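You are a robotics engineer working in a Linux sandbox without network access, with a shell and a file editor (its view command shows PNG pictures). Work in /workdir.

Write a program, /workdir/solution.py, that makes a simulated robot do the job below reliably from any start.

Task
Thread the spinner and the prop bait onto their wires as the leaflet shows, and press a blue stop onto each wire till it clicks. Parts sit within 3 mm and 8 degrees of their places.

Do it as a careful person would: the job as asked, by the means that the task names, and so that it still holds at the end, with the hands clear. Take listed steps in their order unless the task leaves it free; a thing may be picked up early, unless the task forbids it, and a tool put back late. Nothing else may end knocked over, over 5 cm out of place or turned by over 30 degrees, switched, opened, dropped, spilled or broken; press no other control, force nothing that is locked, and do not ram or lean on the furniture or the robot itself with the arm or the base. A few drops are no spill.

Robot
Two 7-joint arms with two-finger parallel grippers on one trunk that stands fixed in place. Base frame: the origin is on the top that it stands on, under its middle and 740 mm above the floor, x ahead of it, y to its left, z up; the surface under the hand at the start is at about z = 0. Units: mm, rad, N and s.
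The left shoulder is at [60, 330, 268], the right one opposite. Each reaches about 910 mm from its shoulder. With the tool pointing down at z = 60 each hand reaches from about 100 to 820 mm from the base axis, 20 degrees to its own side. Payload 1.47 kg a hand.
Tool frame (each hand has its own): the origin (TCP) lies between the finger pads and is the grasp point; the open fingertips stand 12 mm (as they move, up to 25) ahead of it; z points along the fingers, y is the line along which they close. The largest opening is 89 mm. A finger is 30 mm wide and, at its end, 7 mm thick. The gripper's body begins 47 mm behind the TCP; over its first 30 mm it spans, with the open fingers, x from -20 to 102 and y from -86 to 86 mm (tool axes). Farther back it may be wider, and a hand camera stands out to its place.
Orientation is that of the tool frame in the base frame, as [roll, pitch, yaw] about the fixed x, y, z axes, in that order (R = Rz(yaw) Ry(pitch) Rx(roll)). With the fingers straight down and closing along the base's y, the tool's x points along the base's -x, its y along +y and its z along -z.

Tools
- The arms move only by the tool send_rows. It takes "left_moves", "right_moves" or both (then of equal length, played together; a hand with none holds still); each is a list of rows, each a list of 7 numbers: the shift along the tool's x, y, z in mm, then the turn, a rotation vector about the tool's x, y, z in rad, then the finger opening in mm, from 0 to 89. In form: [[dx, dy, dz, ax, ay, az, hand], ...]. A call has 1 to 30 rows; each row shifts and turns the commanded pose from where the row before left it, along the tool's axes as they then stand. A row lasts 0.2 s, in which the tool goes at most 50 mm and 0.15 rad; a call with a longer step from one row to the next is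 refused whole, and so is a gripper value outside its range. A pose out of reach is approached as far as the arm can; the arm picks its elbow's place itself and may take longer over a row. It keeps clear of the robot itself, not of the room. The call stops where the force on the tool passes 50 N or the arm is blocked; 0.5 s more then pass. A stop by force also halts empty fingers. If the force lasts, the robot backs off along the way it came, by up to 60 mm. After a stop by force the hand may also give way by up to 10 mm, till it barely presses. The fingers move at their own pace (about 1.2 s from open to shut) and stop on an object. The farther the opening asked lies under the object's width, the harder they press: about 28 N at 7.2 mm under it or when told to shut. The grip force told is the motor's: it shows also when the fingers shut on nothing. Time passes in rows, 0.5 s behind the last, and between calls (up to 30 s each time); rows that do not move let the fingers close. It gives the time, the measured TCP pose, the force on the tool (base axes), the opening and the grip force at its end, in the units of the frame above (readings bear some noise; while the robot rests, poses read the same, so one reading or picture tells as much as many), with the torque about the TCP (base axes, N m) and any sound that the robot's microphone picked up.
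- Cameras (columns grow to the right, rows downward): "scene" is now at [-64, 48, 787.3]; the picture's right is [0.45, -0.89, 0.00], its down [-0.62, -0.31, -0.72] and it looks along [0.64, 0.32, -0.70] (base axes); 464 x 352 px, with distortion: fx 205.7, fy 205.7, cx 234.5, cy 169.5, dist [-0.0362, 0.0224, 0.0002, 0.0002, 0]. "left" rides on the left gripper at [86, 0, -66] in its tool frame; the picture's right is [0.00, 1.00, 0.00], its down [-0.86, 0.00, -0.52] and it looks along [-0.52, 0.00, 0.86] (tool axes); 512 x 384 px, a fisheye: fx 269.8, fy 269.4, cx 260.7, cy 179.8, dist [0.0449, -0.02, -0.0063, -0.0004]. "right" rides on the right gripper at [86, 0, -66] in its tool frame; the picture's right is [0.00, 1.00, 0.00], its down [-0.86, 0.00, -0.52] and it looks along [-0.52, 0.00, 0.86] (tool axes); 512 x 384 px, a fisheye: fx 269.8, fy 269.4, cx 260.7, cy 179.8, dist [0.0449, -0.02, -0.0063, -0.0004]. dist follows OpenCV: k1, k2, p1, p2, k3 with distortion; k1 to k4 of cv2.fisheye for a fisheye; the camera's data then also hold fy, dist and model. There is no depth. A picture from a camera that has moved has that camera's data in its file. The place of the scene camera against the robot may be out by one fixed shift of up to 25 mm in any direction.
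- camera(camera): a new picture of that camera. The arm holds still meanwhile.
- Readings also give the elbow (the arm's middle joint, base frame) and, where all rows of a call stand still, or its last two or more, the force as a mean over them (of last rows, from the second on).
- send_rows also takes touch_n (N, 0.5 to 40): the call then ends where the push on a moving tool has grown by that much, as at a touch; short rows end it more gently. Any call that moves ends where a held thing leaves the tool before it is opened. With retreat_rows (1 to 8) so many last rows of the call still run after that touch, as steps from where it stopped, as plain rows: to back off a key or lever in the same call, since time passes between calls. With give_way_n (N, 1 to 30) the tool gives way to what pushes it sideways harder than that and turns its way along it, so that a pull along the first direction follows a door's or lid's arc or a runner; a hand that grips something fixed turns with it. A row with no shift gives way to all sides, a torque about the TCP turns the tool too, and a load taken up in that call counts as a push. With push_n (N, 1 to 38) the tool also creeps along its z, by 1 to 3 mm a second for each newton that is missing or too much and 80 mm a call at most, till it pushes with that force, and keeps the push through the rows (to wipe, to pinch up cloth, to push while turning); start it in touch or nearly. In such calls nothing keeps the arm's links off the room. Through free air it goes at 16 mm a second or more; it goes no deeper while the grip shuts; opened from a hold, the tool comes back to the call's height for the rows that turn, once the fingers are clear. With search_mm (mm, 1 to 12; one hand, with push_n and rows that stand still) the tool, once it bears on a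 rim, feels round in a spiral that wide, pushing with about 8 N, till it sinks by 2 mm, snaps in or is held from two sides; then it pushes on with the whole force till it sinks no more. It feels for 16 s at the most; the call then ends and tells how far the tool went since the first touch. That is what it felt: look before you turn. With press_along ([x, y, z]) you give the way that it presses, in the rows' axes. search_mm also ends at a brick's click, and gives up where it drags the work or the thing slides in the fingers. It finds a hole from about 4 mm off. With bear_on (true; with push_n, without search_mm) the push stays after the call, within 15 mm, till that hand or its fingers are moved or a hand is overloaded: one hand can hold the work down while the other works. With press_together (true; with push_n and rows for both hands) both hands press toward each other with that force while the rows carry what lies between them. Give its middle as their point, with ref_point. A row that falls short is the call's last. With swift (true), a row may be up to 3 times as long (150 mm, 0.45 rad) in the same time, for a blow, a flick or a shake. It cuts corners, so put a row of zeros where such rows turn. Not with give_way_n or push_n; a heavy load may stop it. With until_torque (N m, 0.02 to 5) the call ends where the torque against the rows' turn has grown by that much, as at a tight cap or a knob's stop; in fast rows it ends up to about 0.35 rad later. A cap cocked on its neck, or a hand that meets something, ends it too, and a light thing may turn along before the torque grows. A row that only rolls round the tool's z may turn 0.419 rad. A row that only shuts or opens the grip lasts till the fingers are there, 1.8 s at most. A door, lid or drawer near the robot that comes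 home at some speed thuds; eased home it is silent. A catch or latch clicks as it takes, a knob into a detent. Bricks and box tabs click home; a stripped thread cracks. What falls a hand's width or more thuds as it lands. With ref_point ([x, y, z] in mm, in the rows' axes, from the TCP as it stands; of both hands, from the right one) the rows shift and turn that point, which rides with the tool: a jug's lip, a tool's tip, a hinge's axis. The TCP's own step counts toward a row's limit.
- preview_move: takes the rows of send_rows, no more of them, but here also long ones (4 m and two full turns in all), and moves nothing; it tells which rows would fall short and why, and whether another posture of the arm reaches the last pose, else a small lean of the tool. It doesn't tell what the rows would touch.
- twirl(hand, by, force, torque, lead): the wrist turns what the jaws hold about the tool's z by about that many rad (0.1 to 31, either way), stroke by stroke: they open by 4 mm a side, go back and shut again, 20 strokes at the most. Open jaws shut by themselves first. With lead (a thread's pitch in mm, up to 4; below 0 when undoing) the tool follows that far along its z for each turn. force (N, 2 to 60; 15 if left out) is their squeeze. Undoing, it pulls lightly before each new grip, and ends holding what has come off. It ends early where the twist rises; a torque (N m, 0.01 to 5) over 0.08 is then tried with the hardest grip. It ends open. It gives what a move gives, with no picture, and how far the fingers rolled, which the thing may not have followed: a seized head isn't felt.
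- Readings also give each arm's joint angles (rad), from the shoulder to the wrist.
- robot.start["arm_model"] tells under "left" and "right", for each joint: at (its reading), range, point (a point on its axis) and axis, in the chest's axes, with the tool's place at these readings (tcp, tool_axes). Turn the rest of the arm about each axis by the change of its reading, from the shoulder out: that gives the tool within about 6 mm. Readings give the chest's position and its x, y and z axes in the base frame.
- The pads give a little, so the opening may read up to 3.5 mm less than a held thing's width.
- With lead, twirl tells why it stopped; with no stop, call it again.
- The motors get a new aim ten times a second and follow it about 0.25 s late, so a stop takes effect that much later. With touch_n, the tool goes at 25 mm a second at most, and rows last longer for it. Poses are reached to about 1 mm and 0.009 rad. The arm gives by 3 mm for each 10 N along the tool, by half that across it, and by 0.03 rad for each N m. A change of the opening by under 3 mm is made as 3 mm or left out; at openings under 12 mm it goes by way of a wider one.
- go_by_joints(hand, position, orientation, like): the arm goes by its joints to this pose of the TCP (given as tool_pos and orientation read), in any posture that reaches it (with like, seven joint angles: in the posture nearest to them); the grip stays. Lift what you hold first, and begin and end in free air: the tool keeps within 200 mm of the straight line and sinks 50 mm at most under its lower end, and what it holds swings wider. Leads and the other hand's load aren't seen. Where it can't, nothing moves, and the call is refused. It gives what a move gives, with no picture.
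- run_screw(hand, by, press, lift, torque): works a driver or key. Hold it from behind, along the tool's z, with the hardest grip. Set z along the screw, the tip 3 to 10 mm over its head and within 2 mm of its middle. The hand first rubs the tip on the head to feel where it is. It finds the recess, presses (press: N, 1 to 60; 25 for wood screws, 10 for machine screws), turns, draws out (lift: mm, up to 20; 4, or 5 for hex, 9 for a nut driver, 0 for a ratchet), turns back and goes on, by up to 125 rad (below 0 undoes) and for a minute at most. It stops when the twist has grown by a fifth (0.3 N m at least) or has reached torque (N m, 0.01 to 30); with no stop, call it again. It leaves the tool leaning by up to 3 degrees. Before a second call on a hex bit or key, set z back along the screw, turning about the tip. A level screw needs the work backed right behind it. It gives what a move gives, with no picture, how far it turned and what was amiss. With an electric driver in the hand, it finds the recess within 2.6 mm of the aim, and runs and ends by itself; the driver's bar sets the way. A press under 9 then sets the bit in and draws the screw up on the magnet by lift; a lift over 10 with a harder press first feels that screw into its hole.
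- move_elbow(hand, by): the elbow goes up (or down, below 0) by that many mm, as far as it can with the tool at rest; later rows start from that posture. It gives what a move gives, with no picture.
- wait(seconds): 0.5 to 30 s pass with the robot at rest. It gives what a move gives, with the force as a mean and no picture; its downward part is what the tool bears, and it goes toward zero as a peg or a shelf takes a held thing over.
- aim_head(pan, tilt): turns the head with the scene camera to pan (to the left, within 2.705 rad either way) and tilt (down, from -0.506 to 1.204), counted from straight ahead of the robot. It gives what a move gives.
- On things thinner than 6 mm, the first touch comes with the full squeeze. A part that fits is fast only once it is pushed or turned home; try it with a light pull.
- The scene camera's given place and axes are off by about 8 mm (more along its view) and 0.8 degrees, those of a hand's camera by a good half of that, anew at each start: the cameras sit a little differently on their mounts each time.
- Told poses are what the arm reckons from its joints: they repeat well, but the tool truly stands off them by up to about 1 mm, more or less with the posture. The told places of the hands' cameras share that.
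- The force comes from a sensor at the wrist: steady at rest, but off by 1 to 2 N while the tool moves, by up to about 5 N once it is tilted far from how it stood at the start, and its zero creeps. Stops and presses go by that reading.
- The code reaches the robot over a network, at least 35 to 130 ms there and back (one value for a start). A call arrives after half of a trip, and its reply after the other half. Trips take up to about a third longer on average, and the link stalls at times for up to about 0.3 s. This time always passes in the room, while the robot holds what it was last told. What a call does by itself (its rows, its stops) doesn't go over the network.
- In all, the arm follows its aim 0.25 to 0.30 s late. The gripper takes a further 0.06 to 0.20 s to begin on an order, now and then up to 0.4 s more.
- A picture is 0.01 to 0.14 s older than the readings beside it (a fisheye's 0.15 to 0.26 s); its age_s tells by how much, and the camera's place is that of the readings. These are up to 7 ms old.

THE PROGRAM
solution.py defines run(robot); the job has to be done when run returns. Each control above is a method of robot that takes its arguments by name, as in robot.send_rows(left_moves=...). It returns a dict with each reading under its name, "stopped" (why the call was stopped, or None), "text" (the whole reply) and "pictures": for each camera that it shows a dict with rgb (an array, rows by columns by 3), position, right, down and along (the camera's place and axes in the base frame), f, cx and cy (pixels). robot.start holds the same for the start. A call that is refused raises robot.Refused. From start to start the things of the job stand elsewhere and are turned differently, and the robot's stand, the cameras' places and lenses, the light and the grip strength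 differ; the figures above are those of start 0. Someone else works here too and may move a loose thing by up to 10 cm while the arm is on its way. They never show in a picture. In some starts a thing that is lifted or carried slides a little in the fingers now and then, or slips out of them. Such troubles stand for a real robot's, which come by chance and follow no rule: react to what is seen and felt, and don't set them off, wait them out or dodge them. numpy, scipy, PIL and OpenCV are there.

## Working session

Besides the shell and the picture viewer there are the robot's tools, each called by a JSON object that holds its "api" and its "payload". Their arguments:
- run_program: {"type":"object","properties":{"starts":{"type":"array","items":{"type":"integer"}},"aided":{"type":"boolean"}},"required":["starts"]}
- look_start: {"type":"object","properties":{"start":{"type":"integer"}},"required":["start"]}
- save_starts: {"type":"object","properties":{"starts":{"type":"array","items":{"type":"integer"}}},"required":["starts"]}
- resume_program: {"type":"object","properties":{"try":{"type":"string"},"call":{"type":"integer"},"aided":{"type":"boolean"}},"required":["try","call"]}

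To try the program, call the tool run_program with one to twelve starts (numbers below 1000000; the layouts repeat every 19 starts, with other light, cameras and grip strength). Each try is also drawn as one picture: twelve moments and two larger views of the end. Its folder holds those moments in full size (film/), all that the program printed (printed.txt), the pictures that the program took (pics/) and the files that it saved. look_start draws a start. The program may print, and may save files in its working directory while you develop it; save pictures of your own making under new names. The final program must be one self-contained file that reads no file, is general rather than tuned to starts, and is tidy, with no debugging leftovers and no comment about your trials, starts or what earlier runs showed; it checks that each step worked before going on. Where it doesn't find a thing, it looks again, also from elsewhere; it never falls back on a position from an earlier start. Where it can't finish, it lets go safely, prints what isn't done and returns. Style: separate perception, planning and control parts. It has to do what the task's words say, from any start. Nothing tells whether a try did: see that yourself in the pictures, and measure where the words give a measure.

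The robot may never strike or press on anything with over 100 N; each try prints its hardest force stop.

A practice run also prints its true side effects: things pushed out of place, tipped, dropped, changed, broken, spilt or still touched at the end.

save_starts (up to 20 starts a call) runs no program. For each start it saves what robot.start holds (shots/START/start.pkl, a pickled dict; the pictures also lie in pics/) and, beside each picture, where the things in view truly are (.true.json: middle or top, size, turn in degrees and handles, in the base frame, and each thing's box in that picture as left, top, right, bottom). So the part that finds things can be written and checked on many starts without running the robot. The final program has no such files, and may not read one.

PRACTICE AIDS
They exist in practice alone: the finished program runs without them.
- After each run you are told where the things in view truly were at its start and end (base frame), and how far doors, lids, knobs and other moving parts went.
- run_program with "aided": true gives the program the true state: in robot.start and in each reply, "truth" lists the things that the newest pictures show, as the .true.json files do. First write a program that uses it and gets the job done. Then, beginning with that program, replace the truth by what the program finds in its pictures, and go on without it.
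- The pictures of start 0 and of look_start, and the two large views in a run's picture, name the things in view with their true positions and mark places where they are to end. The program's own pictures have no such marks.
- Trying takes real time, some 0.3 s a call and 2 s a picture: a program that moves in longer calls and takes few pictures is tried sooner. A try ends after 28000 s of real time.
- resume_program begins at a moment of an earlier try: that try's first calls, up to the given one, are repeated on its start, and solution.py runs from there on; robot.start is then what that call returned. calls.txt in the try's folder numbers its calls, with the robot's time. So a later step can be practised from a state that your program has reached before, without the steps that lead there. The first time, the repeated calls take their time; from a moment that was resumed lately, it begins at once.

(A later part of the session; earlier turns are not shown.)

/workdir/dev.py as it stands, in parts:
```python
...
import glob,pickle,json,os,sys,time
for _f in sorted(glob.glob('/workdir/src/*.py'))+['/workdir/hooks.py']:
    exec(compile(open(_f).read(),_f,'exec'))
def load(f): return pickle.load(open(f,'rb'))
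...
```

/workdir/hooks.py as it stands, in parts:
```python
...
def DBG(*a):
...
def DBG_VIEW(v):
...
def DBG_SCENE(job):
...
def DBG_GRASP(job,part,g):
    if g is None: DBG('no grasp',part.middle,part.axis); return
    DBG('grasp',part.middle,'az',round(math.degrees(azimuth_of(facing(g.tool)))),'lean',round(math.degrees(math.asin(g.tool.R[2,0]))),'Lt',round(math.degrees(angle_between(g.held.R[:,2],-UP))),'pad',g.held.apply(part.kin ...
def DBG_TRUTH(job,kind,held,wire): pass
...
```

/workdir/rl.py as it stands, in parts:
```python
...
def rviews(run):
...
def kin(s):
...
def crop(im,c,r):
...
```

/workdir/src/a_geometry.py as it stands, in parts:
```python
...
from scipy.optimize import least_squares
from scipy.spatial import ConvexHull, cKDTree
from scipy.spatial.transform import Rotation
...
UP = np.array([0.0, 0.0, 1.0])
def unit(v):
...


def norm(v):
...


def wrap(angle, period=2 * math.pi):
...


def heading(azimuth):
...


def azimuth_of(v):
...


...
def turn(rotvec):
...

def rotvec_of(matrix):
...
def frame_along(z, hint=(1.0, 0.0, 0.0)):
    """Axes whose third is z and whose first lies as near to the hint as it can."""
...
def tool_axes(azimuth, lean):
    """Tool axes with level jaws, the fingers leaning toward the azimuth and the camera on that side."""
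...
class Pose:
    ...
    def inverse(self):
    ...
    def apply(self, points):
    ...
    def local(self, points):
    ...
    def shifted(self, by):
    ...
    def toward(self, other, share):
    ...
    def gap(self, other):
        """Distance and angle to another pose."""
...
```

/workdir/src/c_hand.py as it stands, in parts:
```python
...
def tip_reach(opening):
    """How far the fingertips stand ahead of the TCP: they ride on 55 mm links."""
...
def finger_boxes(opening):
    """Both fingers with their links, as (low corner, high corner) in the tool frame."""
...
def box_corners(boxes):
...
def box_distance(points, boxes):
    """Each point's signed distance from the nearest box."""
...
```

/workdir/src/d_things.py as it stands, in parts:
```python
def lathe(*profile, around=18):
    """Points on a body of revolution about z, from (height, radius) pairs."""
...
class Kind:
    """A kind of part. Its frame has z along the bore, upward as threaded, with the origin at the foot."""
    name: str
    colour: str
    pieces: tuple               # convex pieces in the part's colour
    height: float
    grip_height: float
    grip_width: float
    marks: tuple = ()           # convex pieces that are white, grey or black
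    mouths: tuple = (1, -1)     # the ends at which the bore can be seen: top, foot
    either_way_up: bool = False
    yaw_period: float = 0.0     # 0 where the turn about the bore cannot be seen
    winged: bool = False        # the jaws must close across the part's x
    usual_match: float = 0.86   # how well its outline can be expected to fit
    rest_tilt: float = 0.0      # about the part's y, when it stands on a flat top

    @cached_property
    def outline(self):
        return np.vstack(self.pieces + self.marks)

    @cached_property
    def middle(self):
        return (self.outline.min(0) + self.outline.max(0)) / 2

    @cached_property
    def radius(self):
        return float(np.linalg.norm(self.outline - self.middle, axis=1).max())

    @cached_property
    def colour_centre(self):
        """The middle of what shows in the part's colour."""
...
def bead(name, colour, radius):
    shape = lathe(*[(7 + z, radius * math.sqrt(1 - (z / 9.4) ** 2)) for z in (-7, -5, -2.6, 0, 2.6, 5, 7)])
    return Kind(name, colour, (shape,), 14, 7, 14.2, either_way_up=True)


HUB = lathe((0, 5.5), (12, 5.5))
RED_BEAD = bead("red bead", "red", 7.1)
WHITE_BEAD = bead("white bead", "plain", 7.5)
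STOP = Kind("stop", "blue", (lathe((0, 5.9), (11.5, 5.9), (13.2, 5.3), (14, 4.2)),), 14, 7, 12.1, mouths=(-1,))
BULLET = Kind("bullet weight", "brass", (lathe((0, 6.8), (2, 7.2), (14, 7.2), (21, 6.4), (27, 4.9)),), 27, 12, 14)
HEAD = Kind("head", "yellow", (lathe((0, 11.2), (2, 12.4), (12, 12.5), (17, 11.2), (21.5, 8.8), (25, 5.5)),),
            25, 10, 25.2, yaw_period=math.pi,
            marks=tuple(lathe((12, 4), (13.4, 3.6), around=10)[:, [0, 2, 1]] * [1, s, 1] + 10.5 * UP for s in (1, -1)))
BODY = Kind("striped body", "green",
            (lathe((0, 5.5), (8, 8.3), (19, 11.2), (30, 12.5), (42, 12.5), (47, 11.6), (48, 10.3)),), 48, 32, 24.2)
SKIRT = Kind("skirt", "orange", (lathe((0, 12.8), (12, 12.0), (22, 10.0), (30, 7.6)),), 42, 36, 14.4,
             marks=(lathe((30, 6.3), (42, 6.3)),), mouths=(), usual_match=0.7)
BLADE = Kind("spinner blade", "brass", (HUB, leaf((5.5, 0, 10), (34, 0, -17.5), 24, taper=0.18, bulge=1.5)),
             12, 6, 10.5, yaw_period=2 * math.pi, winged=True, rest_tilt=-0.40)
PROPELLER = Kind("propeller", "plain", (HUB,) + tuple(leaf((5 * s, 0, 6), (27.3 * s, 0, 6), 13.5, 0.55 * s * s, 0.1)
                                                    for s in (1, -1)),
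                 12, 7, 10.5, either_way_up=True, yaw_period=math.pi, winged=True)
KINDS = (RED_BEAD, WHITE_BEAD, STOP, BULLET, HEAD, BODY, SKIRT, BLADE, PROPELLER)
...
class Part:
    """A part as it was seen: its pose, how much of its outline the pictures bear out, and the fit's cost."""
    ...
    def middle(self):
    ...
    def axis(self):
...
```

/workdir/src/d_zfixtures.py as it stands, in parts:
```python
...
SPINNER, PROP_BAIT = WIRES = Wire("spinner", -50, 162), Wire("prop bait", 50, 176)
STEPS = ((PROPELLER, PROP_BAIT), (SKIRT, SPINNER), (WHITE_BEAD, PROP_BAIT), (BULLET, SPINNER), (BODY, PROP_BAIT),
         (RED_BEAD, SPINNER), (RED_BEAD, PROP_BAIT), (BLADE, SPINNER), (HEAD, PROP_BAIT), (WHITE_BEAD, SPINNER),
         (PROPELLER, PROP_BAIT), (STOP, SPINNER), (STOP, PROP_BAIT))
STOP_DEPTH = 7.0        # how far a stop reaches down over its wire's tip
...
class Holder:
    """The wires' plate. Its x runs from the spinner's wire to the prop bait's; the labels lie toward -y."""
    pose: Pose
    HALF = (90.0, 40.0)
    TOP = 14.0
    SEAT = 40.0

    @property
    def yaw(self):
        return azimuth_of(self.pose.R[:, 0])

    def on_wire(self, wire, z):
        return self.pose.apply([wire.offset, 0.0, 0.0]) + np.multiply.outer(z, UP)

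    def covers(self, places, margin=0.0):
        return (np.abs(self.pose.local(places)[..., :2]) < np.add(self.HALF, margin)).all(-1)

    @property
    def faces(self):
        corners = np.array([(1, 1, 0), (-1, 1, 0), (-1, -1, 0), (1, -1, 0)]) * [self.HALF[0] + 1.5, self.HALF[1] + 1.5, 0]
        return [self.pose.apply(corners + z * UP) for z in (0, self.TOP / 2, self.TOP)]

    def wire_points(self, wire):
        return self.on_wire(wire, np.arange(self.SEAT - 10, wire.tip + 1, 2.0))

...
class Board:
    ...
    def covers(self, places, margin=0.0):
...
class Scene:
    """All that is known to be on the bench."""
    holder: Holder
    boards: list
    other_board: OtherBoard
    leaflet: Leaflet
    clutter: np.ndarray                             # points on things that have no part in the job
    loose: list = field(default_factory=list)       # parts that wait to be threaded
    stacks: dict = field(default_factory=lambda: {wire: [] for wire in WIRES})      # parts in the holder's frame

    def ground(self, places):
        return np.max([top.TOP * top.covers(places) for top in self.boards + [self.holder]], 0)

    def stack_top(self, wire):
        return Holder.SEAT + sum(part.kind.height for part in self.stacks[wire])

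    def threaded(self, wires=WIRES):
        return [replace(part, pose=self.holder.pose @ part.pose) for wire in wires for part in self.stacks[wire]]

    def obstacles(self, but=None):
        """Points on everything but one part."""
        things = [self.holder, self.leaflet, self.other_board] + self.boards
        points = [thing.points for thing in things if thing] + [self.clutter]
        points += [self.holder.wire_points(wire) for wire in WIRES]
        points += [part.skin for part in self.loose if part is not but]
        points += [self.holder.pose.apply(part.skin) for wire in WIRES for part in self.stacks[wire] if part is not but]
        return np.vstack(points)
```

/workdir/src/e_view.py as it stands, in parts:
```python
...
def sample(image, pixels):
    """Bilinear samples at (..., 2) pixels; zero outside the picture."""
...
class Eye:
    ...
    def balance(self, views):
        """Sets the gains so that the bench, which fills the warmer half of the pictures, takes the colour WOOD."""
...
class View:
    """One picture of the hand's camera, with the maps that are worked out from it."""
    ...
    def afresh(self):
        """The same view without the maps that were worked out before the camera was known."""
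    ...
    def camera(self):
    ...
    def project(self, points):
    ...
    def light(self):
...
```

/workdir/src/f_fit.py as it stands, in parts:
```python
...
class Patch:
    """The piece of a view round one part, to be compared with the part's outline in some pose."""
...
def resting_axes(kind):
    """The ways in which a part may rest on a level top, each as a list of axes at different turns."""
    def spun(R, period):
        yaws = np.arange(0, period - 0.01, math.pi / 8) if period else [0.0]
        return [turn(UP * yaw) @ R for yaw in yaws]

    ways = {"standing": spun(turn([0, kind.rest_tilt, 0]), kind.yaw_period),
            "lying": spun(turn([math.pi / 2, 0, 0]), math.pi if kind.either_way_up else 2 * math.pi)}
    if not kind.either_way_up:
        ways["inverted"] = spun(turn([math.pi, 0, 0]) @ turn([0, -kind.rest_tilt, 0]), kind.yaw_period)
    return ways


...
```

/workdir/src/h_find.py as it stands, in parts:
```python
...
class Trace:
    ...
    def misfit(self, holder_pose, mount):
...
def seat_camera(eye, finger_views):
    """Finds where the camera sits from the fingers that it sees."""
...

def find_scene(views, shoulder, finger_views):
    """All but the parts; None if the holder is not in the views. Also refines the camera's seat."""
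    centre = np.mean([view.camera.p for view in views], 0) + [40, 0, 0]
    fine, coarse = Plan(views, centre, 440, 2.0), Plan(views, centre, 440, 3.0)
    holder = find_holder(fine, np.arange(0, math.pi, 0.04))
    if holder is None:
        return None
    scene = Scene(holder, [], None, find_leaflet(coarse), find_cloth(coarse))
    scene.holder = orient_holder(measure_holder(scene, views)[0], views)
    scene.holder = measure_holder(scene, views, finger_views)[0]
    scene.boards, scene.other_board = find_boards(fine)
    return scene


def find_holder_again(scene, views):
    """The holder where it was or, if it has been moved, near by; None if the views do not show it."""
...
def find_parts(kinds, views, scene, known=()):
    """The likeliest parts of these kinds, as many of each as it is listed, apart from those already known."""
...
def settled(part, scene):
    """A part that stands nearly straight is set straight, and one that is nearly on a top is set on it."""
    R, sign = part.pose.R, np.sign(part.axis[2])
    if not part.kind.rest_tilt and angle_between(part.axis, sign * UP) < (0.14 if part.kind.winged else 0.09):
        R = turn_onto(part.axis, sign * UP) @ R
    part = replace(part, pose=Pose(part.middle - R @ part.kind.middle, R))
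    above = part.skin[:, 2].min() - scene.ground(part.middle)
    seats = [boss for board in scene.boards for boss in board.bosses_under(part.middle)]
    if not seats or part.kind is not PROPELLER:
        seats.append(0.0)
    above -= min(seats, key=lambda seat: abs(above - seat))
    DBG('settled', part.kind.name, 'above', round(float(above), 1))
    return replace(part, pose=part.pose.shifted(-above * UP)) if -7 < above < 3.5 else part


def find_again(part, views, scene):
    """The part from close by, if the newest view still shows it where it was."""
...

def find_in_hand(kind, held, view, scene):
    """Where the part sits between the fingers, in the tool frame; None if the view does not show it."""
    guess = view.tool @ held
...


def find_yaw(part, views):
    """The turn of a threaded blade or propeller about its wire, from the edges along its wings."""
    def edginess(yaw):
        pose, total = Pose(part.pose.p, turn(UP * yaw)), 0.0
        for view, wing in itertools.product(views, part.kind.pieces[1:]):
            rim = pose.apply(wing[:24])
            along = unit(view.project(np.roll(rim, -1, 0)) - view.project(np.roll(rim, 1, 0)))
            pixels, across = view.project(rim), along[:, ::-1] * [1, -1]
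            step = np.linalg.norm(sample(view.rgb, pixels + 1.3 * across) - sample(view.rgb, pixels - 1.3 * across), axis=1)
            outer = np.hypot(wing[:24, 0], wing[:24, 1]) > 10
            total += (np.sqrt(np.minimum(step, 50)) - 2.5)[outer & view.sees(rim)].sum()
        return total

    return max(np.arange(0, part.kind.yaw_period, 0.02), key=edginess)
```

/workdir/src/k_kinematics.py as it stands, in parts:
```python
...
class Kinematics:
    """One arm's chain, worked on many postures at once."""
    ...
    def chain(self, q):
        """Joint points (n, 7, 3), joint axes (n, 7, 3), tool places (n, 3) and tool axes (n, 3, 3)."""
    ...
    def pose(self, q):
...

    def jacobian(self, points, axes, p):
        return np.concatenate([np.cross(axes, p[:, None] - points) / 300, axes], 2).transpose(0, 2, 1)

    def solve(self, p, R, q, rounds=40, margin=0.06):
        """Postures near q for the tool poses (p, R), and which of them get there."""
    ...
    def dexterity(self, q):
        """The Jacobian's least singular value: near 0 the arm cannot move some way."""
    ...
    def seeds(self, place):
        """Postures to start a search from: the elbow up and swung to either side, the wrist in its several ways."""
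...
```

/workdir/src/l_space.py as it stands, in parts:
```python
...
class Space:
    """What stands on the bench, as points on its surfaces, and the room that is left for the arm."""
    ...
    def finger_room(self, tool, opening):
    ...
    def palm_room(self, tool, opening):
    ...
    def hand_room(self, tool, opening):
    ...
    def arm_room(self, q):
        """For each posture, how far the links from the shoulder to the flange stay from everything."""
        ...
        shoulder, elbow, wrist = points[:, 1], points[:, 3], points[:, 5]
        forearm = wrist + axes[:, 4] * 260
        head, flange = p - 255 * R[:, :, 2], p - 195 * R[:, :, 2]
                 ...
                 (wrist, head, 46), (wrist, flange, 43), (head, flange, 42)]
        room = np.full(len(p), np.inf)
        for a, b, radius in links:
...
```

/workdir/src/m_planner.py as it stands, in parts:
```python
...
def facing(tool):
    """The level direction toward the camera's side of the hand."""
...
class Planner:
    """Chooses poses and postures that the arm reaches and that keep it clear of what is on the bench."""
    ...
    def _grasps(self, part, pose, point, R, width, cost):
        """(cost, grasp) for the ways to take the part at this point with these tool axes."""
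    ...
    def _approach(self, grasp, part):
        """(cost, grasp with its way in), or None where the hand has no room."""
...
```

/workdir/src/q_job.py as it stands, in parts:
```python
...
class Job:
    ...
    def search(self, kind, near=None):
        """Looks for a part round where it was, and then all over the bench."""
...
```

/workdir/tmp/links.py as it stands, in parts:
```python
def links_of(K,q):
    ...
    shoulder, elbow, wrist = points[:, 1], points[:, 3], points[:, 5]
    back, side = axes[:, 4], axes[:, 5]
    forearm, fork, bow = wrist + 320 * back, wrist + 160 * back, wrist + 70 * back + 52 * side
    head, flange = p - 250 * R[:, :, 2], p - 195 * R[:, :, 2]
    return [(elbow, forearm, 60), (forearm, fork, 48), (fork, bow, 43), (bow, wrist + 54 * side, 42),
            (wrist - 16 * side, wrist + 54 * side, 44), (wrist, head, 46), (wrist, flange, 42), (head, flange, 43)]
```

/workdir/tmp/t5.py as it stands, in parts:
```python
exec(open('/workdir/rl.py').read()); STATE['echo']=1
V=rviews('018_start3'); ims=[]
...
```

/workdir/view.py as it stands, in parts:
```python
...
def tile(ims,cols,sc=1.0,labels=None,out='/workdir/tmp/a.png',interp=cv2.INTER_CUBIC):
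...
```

View /workdir/tmp/a.png

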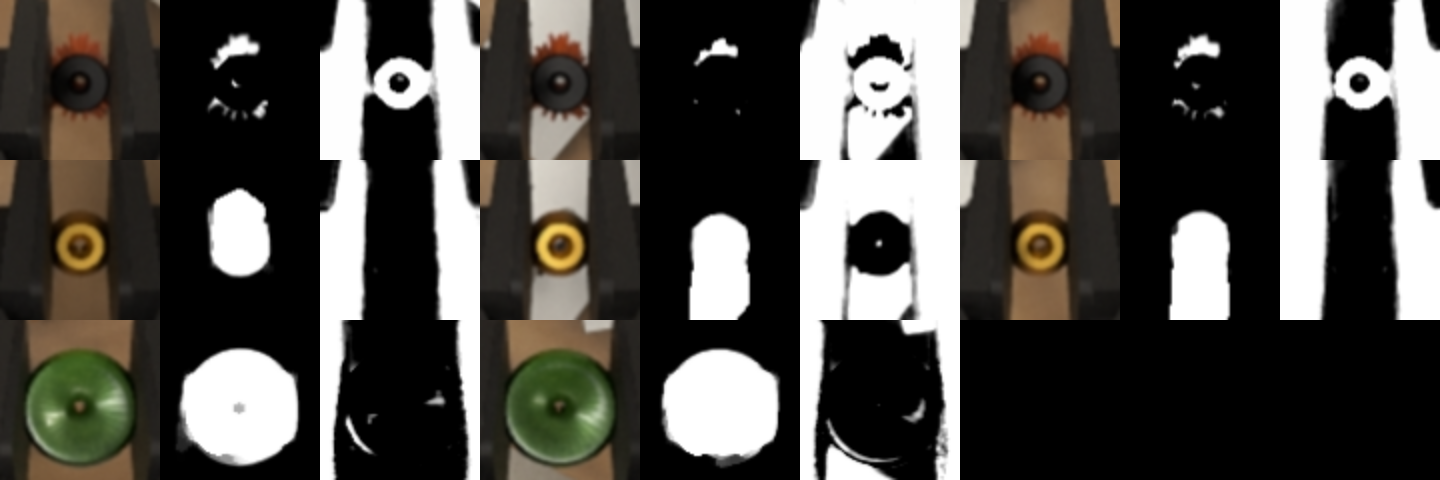

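```bash
cd /workdir && python - <<'EOF'
p='src/h_find.py'; s=open(p).read()
a=s.index('def find_in_hand('); b=s.index('def find_yaw(')
new='''def contours_of(kind, pose, view):
    """Pixels along a part's outlines and round the end that faces the camera, and the normals there."""
    end = 1 if pose.R[:, 2] @ (view.camera.p - pose.apply(kind.middle)) > 0 else -1
    z = kind.height * (end + 1) / 2
    rim = kind.outline[np.abs(kind.outline[:, 2] - z) < 1e-6]
    shapes = list(kind.pieces) + [mark for mark in kind.marks if kind is SKIRT] + [rim]
    if end in kind.mouths or kind is SKIRT:
        shapes += [lathe((z, MOUTH_RADIUS))] * 2
    pixels, normals = [], []
    for shape in shapes:
        hull = cv2.convexHull(view.project(pose.apply(shape)).astype(np.float32))[:, 0]
        for a, b in zip(hull, np.roll(hull, -1, 0)):
            count = max(1, round(norm(b - a)))
            pixels.append(a + np.outer(np.arange(count) + 0.5, b - a) / count)
            normals.append(np.tile(unit(b - a)[::-1] * [1, -1], (count, 1)))
    return np.vstack(pixels), np.vstack(normals)


def edge_strength(view, pixels, normals):
    """How sharply the picture changes across these pixels; zero where the hand hides them."""
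    inner, outer = pixels - 1.2 * normals, pixels + 1.2 * normals
    step = np.linalg.norm(sample(view.root_rgb, outer) - sample(view.root_rgb, inner), axis=-1)
    return (np.sqrt(np.minimum(step, 5.0)) - 0.55) * (sample(view.clear, inner) * sample(view.clear, outer) > 0.8)


def find_in_hand(kind, held, views):
    """Where the part sits between the fingers, in the tool frame, if it may have slid across the line of sight."""
    sight = held.apply(kind.grip_height * UP) - views[0].eye.mount.p
    across = frame_along(sight)[:, 0]
    slides = np.arange(-11, 11.1, 0.2)
    score = -0.15 * np.abs(slides) * len(views)
    for view in views:
        pixels, normals = contours_of(kind, view.tool @ held, view)
        pad = view.tool.apply(held.apply(kind.grip_height * UP) + np.outer(slides, across))
        shifts = view.project(pad) - view.project(pad[len(slides) // 2])
        score += (edge_strength(view, pixels + shifts[:, None], normals) * np.abs(normals[:, 1])).sum(1)
    DBG_SLIDE(kind, slides, score)
    return held.shifted(across * slides[score.argmax()])


'''
s=s[:a]+new+s[b:]; open(p,'w').write(s)
p='src/e_view.py'; s=open(p).read()
s=s.replace('''    @cached_property
    def grey(self):''','''    @cached_property
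    def root_rgb(self):
        """In this, an edge in the shade counts about as much as one in the light."""
        return np.sqrt(self.rgb)

    @cached_property
    def grey(self):''')
open(p,'w').write(s)
p='src/d_things.py'; s=open(p).read()
s=s.replace("HUB = lathe(","MOUTH_RADIUS = 2.4\nHUB = lathe(")
open(p,'w').write(s)
s=open('hooks.py').read()
s+='''def DBG_SLIDE(kind,slides,score):
    i=score.argmax(); far=np.abs(slides-slides[i])>1.6; STATE['slide']=(slides,score)
    DBG('in hand',round(slides[i],1),'score',round(score[i]),'next',round(score[far].max()))
'''
open('hooks.py','w').write(s)
EOF
cat > tmp/t6.py <<'EOF'
exec(open('/workdir/rl.py').read()); import re
def heldof(kind,pad,L,flip=False):
    R=tool_axes(math.pi*flip,math.radians(L)).T; return Pose(np.array(pad)-R@(kind.grip_height*UP),R)
KN={k.name:k for k in KINDS}; ims=[];lab=[]
for run in sys.argv[1:]:
    V=rviews(run); state=0
    for line in open(f'runs/{run}/dbg.txt'):
        if '=====' in line: kind=[k for n,k in KN.items() if line.split('===== ')[1].startswith(n)][0]; state=0
        m=re.search(r'lean (\S+) Lt (\d+) pad \[(.*?)\]',line)
        if m: held=heldof(kind,[float(x) for x in m[3].split()],int(m[2]),kind is BLADE and int(m[1])<int(m[2])); state=0
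        if 'closed' in line: state=1
        if 'enter' in line: state=0
        m=re.search(r'view (\d+)',line)
        if m and state:
            state+=1
            if state in (2,4):
                v=V[int(m[1])]; h=find_in_hand(kind,held,[v]); c=v.project(v.tool.apply([-10,0,19])); im=cv2.resize(crop(v.raw,c,36),(144,144),interpolation=cv2.INTER_CUBIC)
                for u in (contours_of(kind,v.tool@h,v)[0][::3]-c)*2+72: cv2.circle(im,(int(u[0]),int(u[1])),0,(0,255,255),-1)
                ims.append(im); lab.append(LOG[-1][8:].replace('score ','').replace('next ','/'))
tile(ims,10,1,lab)
EOF
python tmp/t6.py 018_start3 018_start0 018_start4
```

```text
(no output)
```

View /workdir/tmp/a.png

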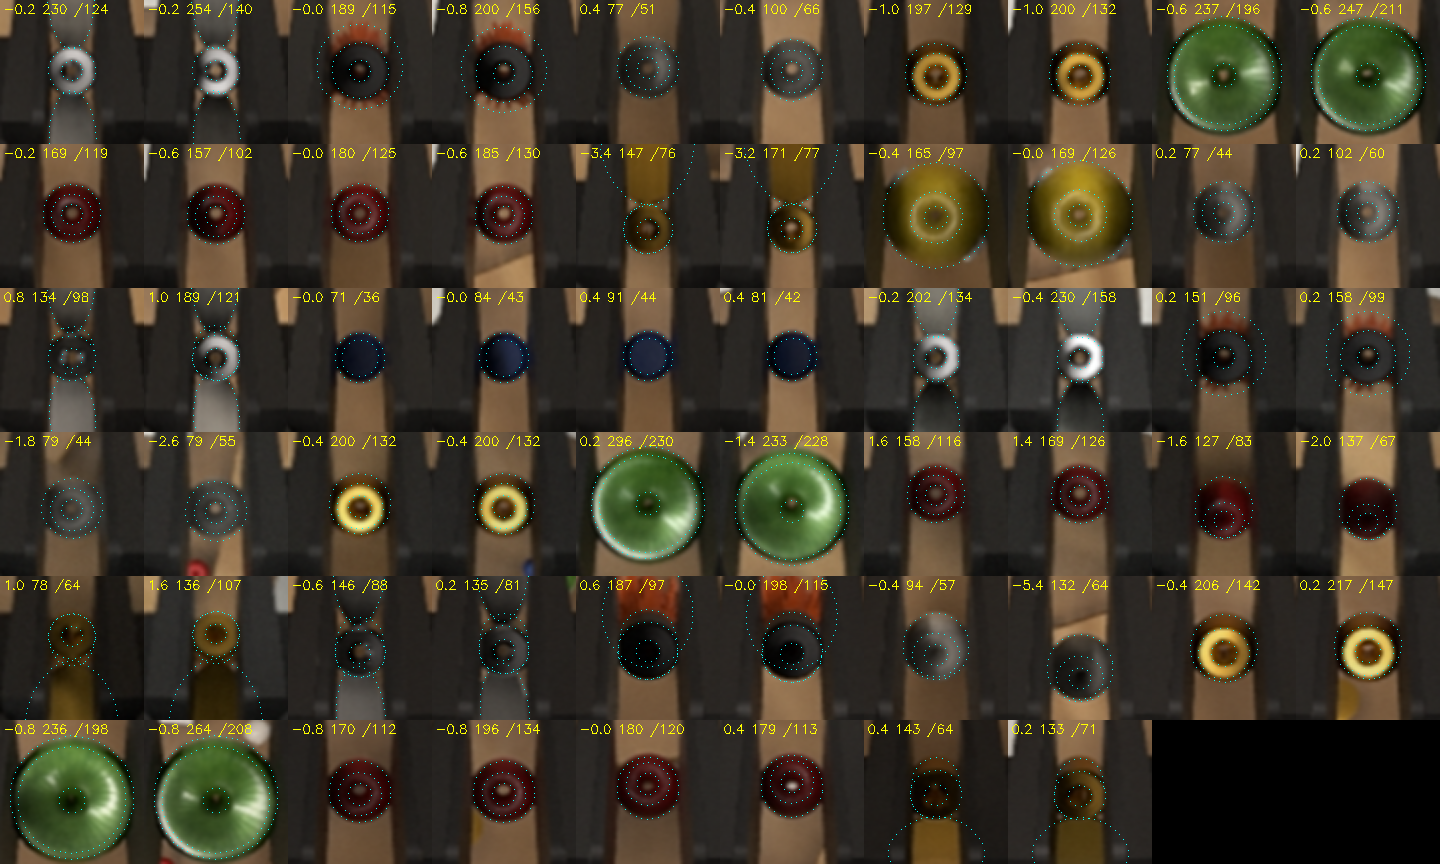

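```bash
cd /workdir && python - <<'EOF'
p='src/h_find.py'; s=open(p).read()
s=s.replace("""    DBG_SLIDE(kind, slides, score)
""","""    score = ndimage.gaussian_filter1d(score, 2.5)
    DBG_SLIDE(kind, slides, score)
""").replace("if -7 < above < 3.5 else part","if -7 < above < (6.5 if part.kind is SKIRT else 4.5) else part")
open(p,'w').write(s)
p='src/l_space.py'; s=open(p).read()
a=s.index("        forearm = wrist + axes"); b=s.index("        room = np.full(len(p), np.inf)")
s=s[:a]+'''        back, side = axes[:, 4], axes[:, 5]
        forearm, fork = wrist + 320 * back, wrist + 160 * back
        bow, housing = wrist + 70 * back + 52 * side, wrist + 54 * side
        head, flange = p - 250 * R[:, :, 2], p - 195 * R[:, :, 2]
        links = [(shoulder, elbow, 75), (elbow, forearm, 62), (forearm, fork, 48), (fork, wrist, 43), (fork, bow, 43),
                 (bow, housing, 43), (wrist - 16 * side, housing, 45), (wrist, head, 46), (wrist, flange, 42),
                 (head, flange, 43)]
'''+s[b:]
open(p,'w').write(s)
EOF
cat >> rl.py <<'EOF'
def rscene(run,V=None):
    V=V or rviews(run); f=f'/workdir/runs/{run}/scene.pkl'
    sc=find_scene(V[:8],None,[]); sc.loose=find_parts([k for k,w in STEPS],V[:8],sc); return sc
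EOF
cat > tmp/t7.py <<'EOF'
exec(open('/workdir/rl.py').read())
for run,s in (('018_start4',4),('018_start0',0)):
    sc=rscene(run); K=kin(s)
    for kind,wire in STEPS[:8]:
        p=[p for p in sc.loose if p.kind is kind][0]; sc.loose.remove(p); sc.stacks[wire].append(Part(kind,Pose(np.array([wire.offset,0,sc.stack_top(wire)]),np.eye(3))))
    part=[p for p in sc.loose if p.kind is HEAD][0]; part=replace(part,pose=part.pose.shifted(UP*(12.5-part.middle[2]))); sc.loose=[p for p in sc.loose if p.kind is not HEAD]+[part]
    P=Planner(K,sc,np.array([0.1,-0.1,-0.1,2.1,-0.7,0.9,1.4]),part); print(part.middle,sc.leaflet.pose.local(part.middle),sc.other_board.pose.local(part.middle))
    first=azimuth_of(part.pose.R.T@(part.middle-K.shoulder))
    for lean in (22,34,46,58,70):
      for spin in first+np.arange(-4,5)*math.pi/12:
        for c,g in list(P._grasps(part,part.pose,part.pose.apply(10*UP),part.pose.R@tool_axes(spin,math.radians(lean)),25.2,0))[:1]:
            r=P._approach(g,part)
            print(lean,round(math.degrees(azimuth_of(facing(g.tool)))),round(P.space.finger_room(g.tool,g.opening)),round(P.space.palm_room(g.tool,g.opening)),None if r is None else r[1] is not None,end=' | ')
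      print()
EOF
python tmp/t7.py
```

```text
[901.73 505.59  12.5 ] [-280.1   -57.44   12.5 ] [-115.74  124.53   12.5 ]
22 -48 -3 10 None | 22 -33 2 13 False | 22 -18 2 19 False | 22 -3 -3 20 None | 22 12 -3 20 None | 22 27 -3 20 None | 22 42 -3 20 None | 22 57 -3 20 None | 22 72 -3 20 None | 
34 -48 -3 9 None | 34 -33 1 15 False | 34 -18 1 20 None | 34 -3 -3 20 None | 34 12 -3 20 None | 34 27 -3 20 None | 34 42 -3 20 None | 34 57 -3 20 None | 34 72 -3 14 None | 
46 -48 -3 8 None | 46 -33 0 14 None | 46 -18 0 13 None | 46 -3 -3 14 None | 46 12 -3 16 None | 46 27 -3 19 None | 46 42 -3 16 None | 46 57 -3 9 None | 46 72 -3 -5 None | 
58 -48 -3 1 None | 58 -33 -2 -7 None | 58 -18 -2 -3 None | 58 -3 -3 -3 None | 58 12 -3 0 None | 58 27 -3 4 None | 58 42 -3 5 None | 58 57 -3 -1 None | 58 72 -3 -20 None | 

[840.43 439.59  12.5 ] [-241.65  -53.5    12.5 ] [-120.04  165.78   12.5 ]
22 -52 1 20 None | 22 -37 2 20 False | 22 -22 -3 20 None | 22 -7 -3 20 None | 22 8 -3 20 None | 22 23 -3 15 None | 22 38 -3 8 None | 22 53 -3 14 None | 22 68 -3 17 None | 
34 -52 0 20 None | 34 -37 1 20 False | 34 -22 -3 20 None | 34 -7 -3 20 None | 34 8 -3 20 None | 34 23 -3 18 None | 34 38 -3 7 None | 34 53 -3 4 None | 34 68 -3 6 None | 
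46 -52 -1 13 None | 46 -37 0 14 None | 46 -22 -3 14 None | 46 -7 -3 14 None | 46 8 -3 15 None | 46 23 -3 15 None | 46 38 -3 5 None | 46 53 -3 -2 None | 46 68 -3 -5 None | 
58 -52 -3 -3 None | 58 -37 -2 -7 None | 58 -22 -3 0 None | 58 -7 -3 1 None | 58 8 -3 4 None | 58 23 -3 -7 None | 58 38 -3 -5 None | 58 53 -3 -7 None | 58 68 -9 -17 None | 
```

```bash
cd /workdir && cat > src/m_planner.py <<'EOF'


TRAVEL_HEIGHT = 270.0
BORE_LEAN = math.radians(46)        # at this lean the camera looks straight down the bore of a held part
FLOOR_GAP = 1.7                     # between the fingers and what the part rests on


def raised(pose, z=TRAVEL_HEIGHT):
    return Pose(np.array([pose.p[0], pose.p[1], max(z, pose.p[2])]), pose.R)


def facing(tool):
    """The level direction toward the camera's side of the hand."""
    return unit(np.cross(UP, tool.R[:, 1]) * [1, 1, 0])


def holding(held, foot, yaw):
    """The tool pose that holds a part upright with its foot there."""
    return Pose(foot, turn(UP * yaw)) @ held.inverse()


def spun(pose, centre, angle):
    """The pose turned about the plumb line through the centre."""
    R = turn(UP * angle)
    return Pose(centre + R @ (pose.p - centre), R @ pose.R)


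def lowest_finger(tool, opening):
    return tool.apply(box_corners(finger_boxes(opening)).reshape(-1, 3))[:, 2].min()


def cheapest(candidates, appraise, tries=30):
    """The best plan from (least cost, candidate) pairs, and its cost. appraise gives (further cost, plan or None)."""
    best, best_cost = None, math.inf
    for cost, candidate in sorted(candidates, key=lambda pair: pair[0]):
        if cost >= best_cost - 0.4 or tries <= 0:
            break
        result = appraise(candidate)
        if result and result[1] is not None and cost + result[0] < best_cost:
            best, best_cost = result[1], cost + result[0]
        if result and best is not None:
            tries -= 1 if result[1] is None else 6
    return best, best_cost


@dataclass(frozen=True)
class Grasp:
    kind: Kind
    tool: Pose
    held: Pose              # the part in the tool frame
    pad: np.ndarray         # where the pads touch it, in the tool frame
    width: float
    opening: float
    threads: bool = True    # else it only serves to set the part down somewhere better
    hover: Pose = None
    aside: Pose = None      # a second place to look from
    posture: np.ndarray = None


@dataclass(frozen=True)
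class Threading:
    yaw: float              # of the part
    lowest: float           # how far down the hand can carry the part's foot
    lookouts: tuple
    posture: np.ndarray


@dataclass(frozen=True)
class Stroke:
    """Tool poses to go through, from a posture at travelling height over the first."""
    poses: tuple
    posture: np.ndarray


class Planner:
    """Chooses poses and postures that the arm reaches and that keep it clear of what is on the bench."""

    def __init__(self, kinematics, scene, joints, but=None, failed=()):
        self.kinematics, self.scene, self.joints, self.failed = kinematics, scene, joints, failed
        self.space = Space(kinematics, scene.obstacles(but))
        self.tool = kinematics.pose(joints)

    # ---- the arm ----

    def radial(self, place):
        return azimuth_of(place - self.kinematics.shoulder)

    def off_radial(self, tool):
        return abs(wrap(azimuth_of(facing(tool)) - self.radial(tool.p)))

    def follow(self, q, poses):
        """For each posture, the cost of going on from it through the poses; infinite where the arm cannot."""
        kinematics, cost, live = self.kinematics, np.zeros(len(q)), np.arange(len(q))
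        for pose in poses:
            if not len(q):
                break
            previous, (q, good) = q, kinematics.solve(pose.p, pose.R, q, 25, 0.1)
            room = self.space.arm_room(q)
            strain = (15 * np.maximum(0, 0.2 - kinematics.dexterity(q)) + 2 * np.maximum(0, q[:, 3] - 2.7)
                      + np.maximum(0, 520 - kinematics.chain(q)[0][:, 3, 2]) / 150 + np.maximum(0, 35 - room) / 8)
            good &= (room > 12) & (np.abs(q - previous).max(1) < 1.3)
            cost[live] += np.where(good, (strain + 0.3 * np.abs(q - previous).sum(1)) / math.sqrt(len(poses)), np.inf)
            live, q = live[good], q[good]
        return cost

    def posture(self, poses):
        """(cost, posture or None): the best one over the first pose from which the arm can go through them all."""
        kinematics, high = self.kinematics, raised(poses[0])
        if not all(kinematics.may_reach(pose) for pose in poses):
            return 0.0, None
        q, good = kinematics.solve(high.p, high.R, np.vstack([self.joints, kinematics.seeds(high.p)]), 40, 0.2)
        q = q[good][np.unique(np.round(q[good] / 0.25), axis=0, return_index=True)[1]]
        cost = 0.15 * np.abs(q - self.joints).sum(1) + self.follow(q, (high, high.toward(poses[0], 0.6)) + tuple(poses))
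        return (float(cost.min()), q[cost.argmin()]) if np.isfinite(cost).any() else (0.0, None)

    def stroke(self, poses):
        cost, posture = self.posture(poses)
        return cost, None if posture is None else Stroke(tuple(poses), posture)

    def route(self, posture):
        """Postures to go by, up to this one, that keep the hand high and if they can on a straight line; or None."""
        kinematics = self.kinematics
        count = int(np.abs(posture - self.joints).max() / 0.7) + 1
        for lift, straight in itertools.product((0, 50, 110, 180), (True, False)):
            even = np.linspace(self.joints, posture, count + 1 + (lift > 0))
            _, _, p, R = kinematics.chain(even)
            places = np.linspace(p[0], p[-1], len(p)) if straight else p
            places[:, 2] = np.maximum(places[:, 2], TRAVEL_HEIGHT + lift)
            q = np.vstack([even[0], kinematics.solve(places, R, even, 25, 0.15)[0][1:-1], even[-1]])
            fine = np.vstack([np.linspace(a, b, 7)[1:] for a, b in zip(q, q[1:])])
            tools = [Pose(*pose) for pose in zip(*kinematics.chain(fine)[2:])]
            if (np.abs(np.diff(q, axis=0)).max() < 1.1 and self.space.arm_room(fine).min() > 12
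                    and all(tool.p[2] > TRAVEL_HEIGHT - 22 and self.space.hand_room(tool, 40) > 10 for tool in tools)):
                return q[1:]
        return None

    def way_room(self, a, b, opening):
        count = int(norm(b.p - a.p) / 14) + 2
        return min(self.space.hand_room(a.toward(b, share), opening) for share in np.linspace(0, 1, count))

    # ---- picking ----

    @staticmethod
    def pad_points(R, height, width, opening):
        """Places on the pads for the part that keep the fingers off the floor, each with its margin to the edge."""
        slope_x, slope_y, slope_z = R[2]
        spare = height - FLOOR_GAP - abs(slope_y) * (opening / 2 + 7)
        even = min(7.5, spare / (abs(slope_x) - slope_z))
        for x, most in ((even - 15, 7.5), (-4.0, 7.5), (15 - even, 7.5), (-10.0, 5.0), (-11.9, 3.1), (11.9, 3.1)):
            depth = min(most, (spare - PAD_HALF_WIDTH * abs(slope_x) - x * slope_x) / -slope_z)
            margin = min(depth, PAD_HALF_WIDTH - abs(x))
            if margin > 2.7:
                yield margin, np.array([x, 0.0, tip_reach(width) - depth])

    def _grasps(self, part, pose, point, R, width, cost):
        """(cost, grasp) for the ways to take the part at this point with these tool axes."""
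        if R[2, 2] > -0.4 or not self.kinematics.may_reach(Pose(point - 20 * R[:, 2], R), 12.0):
            return
        rough = Pose(point, R)
        stays = self.tool.gap(rough)[1] < 0.12 and norm((self.tool.p - point)[:2]) < 35
        cost += (not stays) + 1.2 * self.off_radial(rough) * math.hypot(R[0, 2], R[1, 2]) + 2 * abs(R[2, 1])
        cost += sum(2.5 for tool in self.failed if tool.gap(rough)[0] < 45 and tool.gap(rough)[1] < 0.4)
        height = point[2] - part.skin[:, 2].min()
        for slack, slack_cost in ((14, 0.0), (7, 0.7)):
            for margin, pad in self.pad_points(R, height, width, width + slack):
                tool = Pose(point - R @ pad, R)
                yield (cost + slack_cost + 0.25 * (7.5 - margin) + 0.02 * (pad[0] + PAD_HALF_WIDTH),
                       Grasp(part.kind, tool, tool.inverse() @ pose, pad, width, width + slack))

    def _fits(self, grasp):
        """Whether the fingers find room, and meet the part nowhere but between their pads."""
        return (self.space.hand_room(grasp.tool, grasp.opening) > 0.9
                and box_distance(grasp.held.apply(grasp.kind.skin), finger_boxes(grasp.width + 2)).min() > -0.5)

    def _approach(self, grasp, out_of_reach):
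        """(cost, the grasp with its way in or None), or nothing where the hand has no room."""
        tool, opening, key = grasp.tool, grasp.opening, np.round(grasp.tool.R, 2).tobytes()
        if out_of_reach.count(key) > 1 or not self._fits(grasp):
            return None
        top = (tool @ grasp.held).apply(grasp.kind.outline)[:, 2].max()
        hover = tool.shifted(UP * max(35.0, top + 16 - lowest_finger(tool, opening)))
        room = min(self.way_room(tool.shifted(4 * UP), hover, opening), self.way_room(hover, raised(hover), opening) - 2)
        if room < 1.2:
            return None
        for offset in (-55 * facing(tool), 50 * tool.R[:, 1], -50 * tool.R[:, 1], 45 * UP):
            aside = hover.shifted(offset + 15 * UP)
            if min(self.way_room(raised(hover), aside, opening), self.way_room(aside, hover, opening)) > 5:
                cost, posture = self.posture((hover, aside, tool))
                if posture is not None:
                    return cost + 0.5 * max(0.0, 5.5 - room), replace(grasp, hover=hover, aside=aside, posture=posture)
                if self.posture((hover, tool))[1] is None:
                    break
        out_of_reach.append(key)
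        return 0.0, None

    def grasp(self, part, wire):
        """A grasp from which the part can be threaded, or None."""
        kind, candidates, threadings, out_of_reach = part.kind, [], {}, []
        for pose in part.both_ways:
            reference = -UP if abs(part.axis[2]) < 0.6 else part.middle - self.kinematics.shoulder
            spins = azimuth_of(pose.R.T @ reference) + np.arange(24) * math.pi / 12
            for spin, lean, (rank, height) in itertools.product(
                    (0.0, math.pi) if kind.winged else spins, np.radians((10, 22, 34, 46, 58, 70, 80, 90, 100)),
                    enumerate(kind.grip_heights)):
                candidates += self._grasps(part, pose, pose.apply(height * UP), pose.R @ tool_axes(spin, lean),
                                           kind.grip_width, 4 * abs(lean - BORE_LEAN) + 0.6 * rank)

        def appraise(grasp):
            result = self._approach(grasp, out_of_reach)
            if result is None or result[1] is None:
                return result
            key = np.round(np.append(grasp.held.R if kind.yaw_period else grasp.held.R[:, 2], grasp.pad / 40), 1)
            if key.tobytes() not in threadings:
                threadings[key.tobytes()] = self.threading(grasp, wire)
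            threading, cost = threadings[key.tobytes()]
            return result[0] + cost, result[1] if threading else None

        return cheapest(candidates, appraise, 40 if kind.yaw_period else 24)[0]

    def shifting(self, part):
        """Any grasp that lifts the part, so that it can be set down somewhere better; or None."""
        kind, candidates, out_of_reach = part.kind, [], []
        first = azimuth_of(part.pose.R[:, 0] if kind.winged else part.axis)
        for azimuth, lean in itertools.product(first + np.arange(24) * math.pi / 12, np.radians(range(-24, 61, 12))):
            R = tool_axes(azimuth, lean)
            x, y, z = np.abs(part.pose.R.T @ R[:, 1])
            cost = 5 * (1 - lean) if part.inverted else abs(lean - 0.3)
            if (y > 0.93) if kind.winged else (z < 0.3):
                candidates += self._grasps(part, part.pose, part.pose.apply(kind.grip_heights[0] * UP), R,
                                           kind.grip_width, cost + 6 * (x if kind.winged else z))
            elif z > 0.93:
                candidates += self._grasps(part, part.pose, part.pose.apply(kind.height / 2 * UP), R,
                                           kind.height + 4 * (1 - z) ** 0.5, cost + 0.5 + 6 * math.hypot(x, y))
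        grasp = cheapest(candidates, lambda grasp: self._approach(grasp, out_of_reach), 18)[0]
        return grasp and replace(grasp, threads=False)

    def free_places(self):
        """(cost, place) for open places on the bench that the arm reaches with ease."""
        shoulder = self.kinematics.shoulder * [1, 1, 0]
        places = np.array([shoulder + distance * heading(azimuth) for distance in range(380, 661, 20)
                           for azimuth in np.arange(-0.8, 0.8, 0.04)])
        places = places[self.scene.on_bench(places)]
        room = np.minimum(cKDTree(self.space.coarse[:, :2]).query(places[:, :2])[0], 70)
        chosen = []
        for cost, place in sorted(zip((70 - room) / 8 + np.abs(np.linalg.norm(places - shoulder, axis=1) - 500) / 100,
                                      places[room > 0]), key=lambda pair: pair[0]):
            if len(chosen) < 8 and all(norm(place - other) > 40 for _, other in chosen):
                chosen.append((cost, place))
        return chosen

    def setting_down(self, grasp):
        """A stroke that sets the held part down in the open, as it was found or, if on its head, on its side."""
        inverted = Part(grasp.kind, grasp.tool @ grasp.held).inverted
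        first = tool_axes(azimuth_of(facing(grasp.tool)), -0.1) if inverted else grasp.tool.R
        candidates = []
        for (cost, place), angle in itertools.product(self.free_places(), np.arange(12) * math.pi / 6):
            tool = Pose(np.zeros(3), turn(UP * angle) @ first)
            part = Part(grasp.kind, tool @ grasp.held)
            low = min(part.skin[:, 2].min(), lowest_finger(tool, grasp.opening) - 1.0)
            tool = tool.shifted(place - part.middle * [1, 1, 0] - low * UP)
            crosswise = abs(part.axis @ heading(self.radial(place) + math.pi / 2))
            candidates.append((cost + 2 * crosswise + self.off_radial(tool) * math.hypot(*tool.R[:2, 2]), tool))

        def appraise(tool):
            if self.way_room(tool, raised(tool), grasp.opening) > 4:
                return self.stroke((tool.shifted(20 * UP), tool))
            return None

        return cheapest(candidates, appraise, 12)[0]

    # ---- threading ----

    def lookouts(self, tool, opening):
        """Two places behind and beside this one to see the wire from, with wood behind a held part if that can be."""
        holder, leaflet, options = self.scene.holder, self.scene.leaflet, []
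        for back, side in itertools.product((70, 45, 100, 10), (50, -50, 75, -75)):
            pose = tool.shifted(side * tool.R[:, 1] - back * facing(tool))
            eye, pad = pose.apply(CAMERA_MOUNT.p), pose.apply([-10, 0, 20])
            behind = eye + (pad - eye) * (eye[2] - holder.TOP) / max(eye[2] - pad[2], 30)
            grey = holder.covers(behind, 24) or (leaflet and leaflet.pose.local(behind)[1] > -24)
            options.append((bool(grey), len(options), side, pose))
        chosen = []
        for _, _, side, pose in sorted(options, key=lambda entry: entry[:2]):
            if all(side * other < 0 for other, _ in chosen) and self.way_room(pose, tool, opening) > 6:
                chosen.append((side, pose))
        return tuple(pose for _, pose in reversed(chosen))

    def over_wires(self, grasp, wire, yaw):
        """The tool pose that holds the part over its wire, clear of both tips."""
        hang = -min(grasp.kind.outline[:, 2].min(), lowest_finger(grasp.held.inverse(), grasp.width), 0.0)
        return holding(grasp.held, self.scene.holder.on_wire(wire, PROP_BAIT.tip + hang + 16), yaw)

    def threading(self, grasp, wire):
        """(plan or None, cost) for bringing a held part down its wire."""
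        kind, held, holder = grasp.kind, grasp.held, self.scene.holder
        seat, candidates = self.scene.seat(kind, wire), []
        for yaw in holder.yaw + np.arange(24) * math.pi / 12:
            askew = abs(wrap(yaw - holder.yaw, kind.yaw_period)) if kind.yaw_period else 0.0
            over = self.over_wires(grasp, wire, yaw)
            candidates.append((1.8 * (askew > 0.1) + 0.3 * askew + 0.7 * self.off_radial(over), (yaw, over)))

        def appraise(candidate):
            (yaw, over), lowest = candidate, math.inf
            if not self.kinematics.may_reach(over):
                return None
            for z in np.linspace(wire.tip + 10, seat, int((wire.tip + 10 - seat) / 4) + 2):
                tool = holding(held, holder.on_wire(wire, z), yaw)
                if self.space.palm_room(tool, grasp.opening) < 4 or min(
                        self.space.finger_room(tool, width) for width in (grasp.width, grasp.opening)) < 0.4:
                    break
                lowest = z
            lookouts = self.lookouts(over, grasp.opening) if lowest < max(seat, wire.tip - 14) + 1 else ()
            if len(lookouts) < 2:
                return None
            for z in dict.fromkeys((lowest, max(lowest, wire.tip - 30))):
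                cost, posture = self.posture(lookouts + (over, holding(held, holder.on_wire(wire, z), yaw)))
                if posture is not None:
                    return cost + (z - seat) / (25 if kind.yaw_period else 50), Threading(yaw, z, lookouts, posture)
            return 0.0, None

        return cheapest(candidates, appraise, 20)

    def turning(self, part, by):
        """A stroke that comes down on a threaded part and turns it by that much, or as far as it can; or None."""
        kind, candidates = part.kind, []
        point, opening = part.pose.apply(kind.grip_heights[0] * UP), kind.grip_width + TURNING_SLACK
        other_way = by - math.copysign(kind.yaw_period, by)
        for spin, lean, x, (angle, cost) in itertools.product(
                np.arange(0, 6.2, math.pi if kind.winged else math.pi / 6), np.radians((0, 15, 30, 46, 58)),
                (-10.5, 0, 10.5), ((by, 0), (other_way, abs(other_way) - abs(by)), (by / 2, 3), (by / 4, 6))):
            R, pad = part.pose.R @ tool_axes(spin, lean), np.array([x, 0, tip_reach(kind.grip_width) - 4])
            tool = Pose(point - R @ pad, R)
            grasp = Grasp(kind, tool, tool.inverse() @ part.pose, pad, kind.grip_width, opening)
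            candidates.append((cost + self.off_radial(spun(tool, point, angle / 2)) * math.sin(lean), (grasp, angle)))

        def appraise(candidate):
            grasp, angle = candidate
            arc = [spun(grasp.tool, point, a) for a in np.linspace(0, angle, int(abs(angle) / 0.25) + 2)]
            if not (self._fits(grasp) and all(self.space.hand_room(tool, grasp.width) > 0.3 for tool in arc)
                    and all(self.space.palm_room(tool, opening) > 5 for tool in arc)
                    and all(self.way_room(tool, raised(tool), opening) > 2.5 for tool in (arc[0], arc[-1]))):
                return None
            return self.stroke([arc[0].shifted(25 * UP)] + arc)

        return cheapest(candidates, appraise, 14)[0]

    def pressing(self, wire):
        """Two lookouts and the pose with the shut fingertips straight over the wire's stop."""
        top = self.scene.holder.on_wire(wire, PROP_BAIT.tip + STOP.height + 8 + tip_reach(0))

        def appraise(azimuth):
            over = Pose(top, tool_axes(azimuth, 0.0))
            lookouts = [over.shifted(side * over.R[:, 1] + 25 * facing(over)) for side in (55, -55)]
            if min(self.way_room(pose, raised(pose), 0) for pose in lookouts) < 8:
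                return None
            return self.stroke(lookouts + [over, over.shifted(-35 * UP)])

        return cheapest([(0.4 * abs(a), self.radial(top) + a) for a in np.arange(-3, 3.1, 0.5)], appraise)[0]

    # ---- looking ----

    def viewing(self, place, azimuth, slant, distance):
        """A stroke to where the camera sees the place from this far, looking along the azimuth and so far off plumb."""
        camera = place + distance * (math.cos(slant) * UP - math.sin(slant) * heading(azimuth))

        def appraise(pose):
            if lowest_finger(pose, 0) < 22 or self.way_room(pose, raised(pose), 0) < 12:
                return None
            return self.stroke((pose,))

        candidates = []
        for turn_by, lean in itertools.product(np.arange(-6, 6) * math.pi / 6, np.radians((-15, 0, 15, 31, 46, 60))):
            R = tool_axes(azimuth + turn_by, lean)
            pose = Pose(camera - R @ CAMERA_MOUNT.p, R)
            x, y, z = unit((pose @ CAMERA_MOUNT).local(place))
            if z > 0.73 and -0.45 < y < (0.02 if abs(x) < 0.3 else 0.3):
                candidates.append((4 * (1 - z) + self.off_radial(pose) * math.sin(abs(lean)), pose))
        return cheapest(candidates, appraise, 12)[0]
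EOF
python - <<'EOF'
import re
p='/workdir/src/m_planner.py'; s=open(p).read()
s=s.replace("""FLOOR_GAP = 1.7                     # between the fingers and what the part rests on
""","""FLOOR_GAP = 1.7                     # between the fingers and what the part rests on
TURNING_SLACK = 16.0                # by which the jaws open wider than a threaded part that is to be turned
""")
s=s.replace("""        room = np.minimum(cKDTree(self.space.coarse[:, :2]).query(places[:, :2])[0], 70)
        chosen = []
        for cost, place in sorted(zip((70 - room) / 8 + np.abs(np.linalg.norm(places - shoulder, axis=1) - 500) / 100,
                                      places[room > 0]), key=lambda pair: pair[0]):
            if len(chosen) < 8 and all(norm(place - other) > 40 for _, other in chosen):
                chosen.append((cost, place))
""","""        room = np.minimum(cKDTree(self.space.coarse[:, :2]).query(places[:, :2])[0], 70)
        costs = (70 - room) / 8 + np.abs(np.linalg.norm(places - shoulder, axis=1) - 500) / 100
        chosen = []
        for i in np.argsort(costs):
            if len(chosen) < 8 and room[i] > 30 and all(norm(places[i] - other) > 40 for _, other in chosen):
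                chosen.append((costs[i], places[i]))
""")
open(p,'w').write(s)
p='/workdir/src/k_kinematics.py'; s=open(p).read()
s=s.replace('''    def jacobian(self''','''    def may_reach(self, tool, spare=0.0):
        """A quick test that rules out poses for which the arm is too short."""
        return norm(tool.p - 247 * tool.R[:, 2] - self.shoulder) < 722 + spare

    def jacobian(self''')
open(p,'w').write(s)
p='/workdir/src/d_things.py'; s=open(p).read()
s=s.replace("    grip_height: float\n","    grip_heights: tuple         # where the pads may take it, the best place first\n")
s=s.replace("(shape,), 14, 7, 14.2","(shape,), 14, (7,), 14.2").replace("(14, 4.2)),), 14, 7, 12.1","(14, 4.2)),), 14, (7, 9.5), 12.1")
s=s.replace("(27, 4.9)),), 27, 12, 14)","(27, 4.9)),),\n              27, (12, 17), 14)").replace("25, 10, 25.2","25, (10, 13), 25.2").replace("48, 32, 24.2","48, (32, 38), 24.2").replace("42, 36, 14.4","42, (36,), 14.4").replace("12, 6, 10.5","12, (6,), 10.5").replace("12, 7, 10.5","12, (7,), 10.5")
s=s.replace('''    @property
    def both_ways(self):''','''    @property
    def inverted(self):
        return self.axis[2] < -0.6 and not self.kind.either_way_up

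    @property
    def yaw(self):
        return azimuth_of(self.pose.R[:, 0])

    @property
    def both_ways(self):''')
s=s.replace('''    @property
    def skin(self):
        return self.pose.apply''','''    @cached_property
    def skin(self):
        return self.pose.apply''')
open(p,'w').write(s)
p='/workdir/src/d_zfixtures.py'; s=open(p).read()
s=s.replace('''    def threaded(self''','''    def seat(self, kind, wire):
        """The height at which the foot of the wire's next part comes to rest."""
        return wire.tip - STOP_DEPTH if kind is STOP else self.stack_top(wire)

    def on_bench(self, places):
        """Which places lie among the things that were seen to stand on the bench."""
        return Delaunay(self.footprints[:, :2]).find_simplex(places[:, :2]) >= 0

    def threaded(self''')
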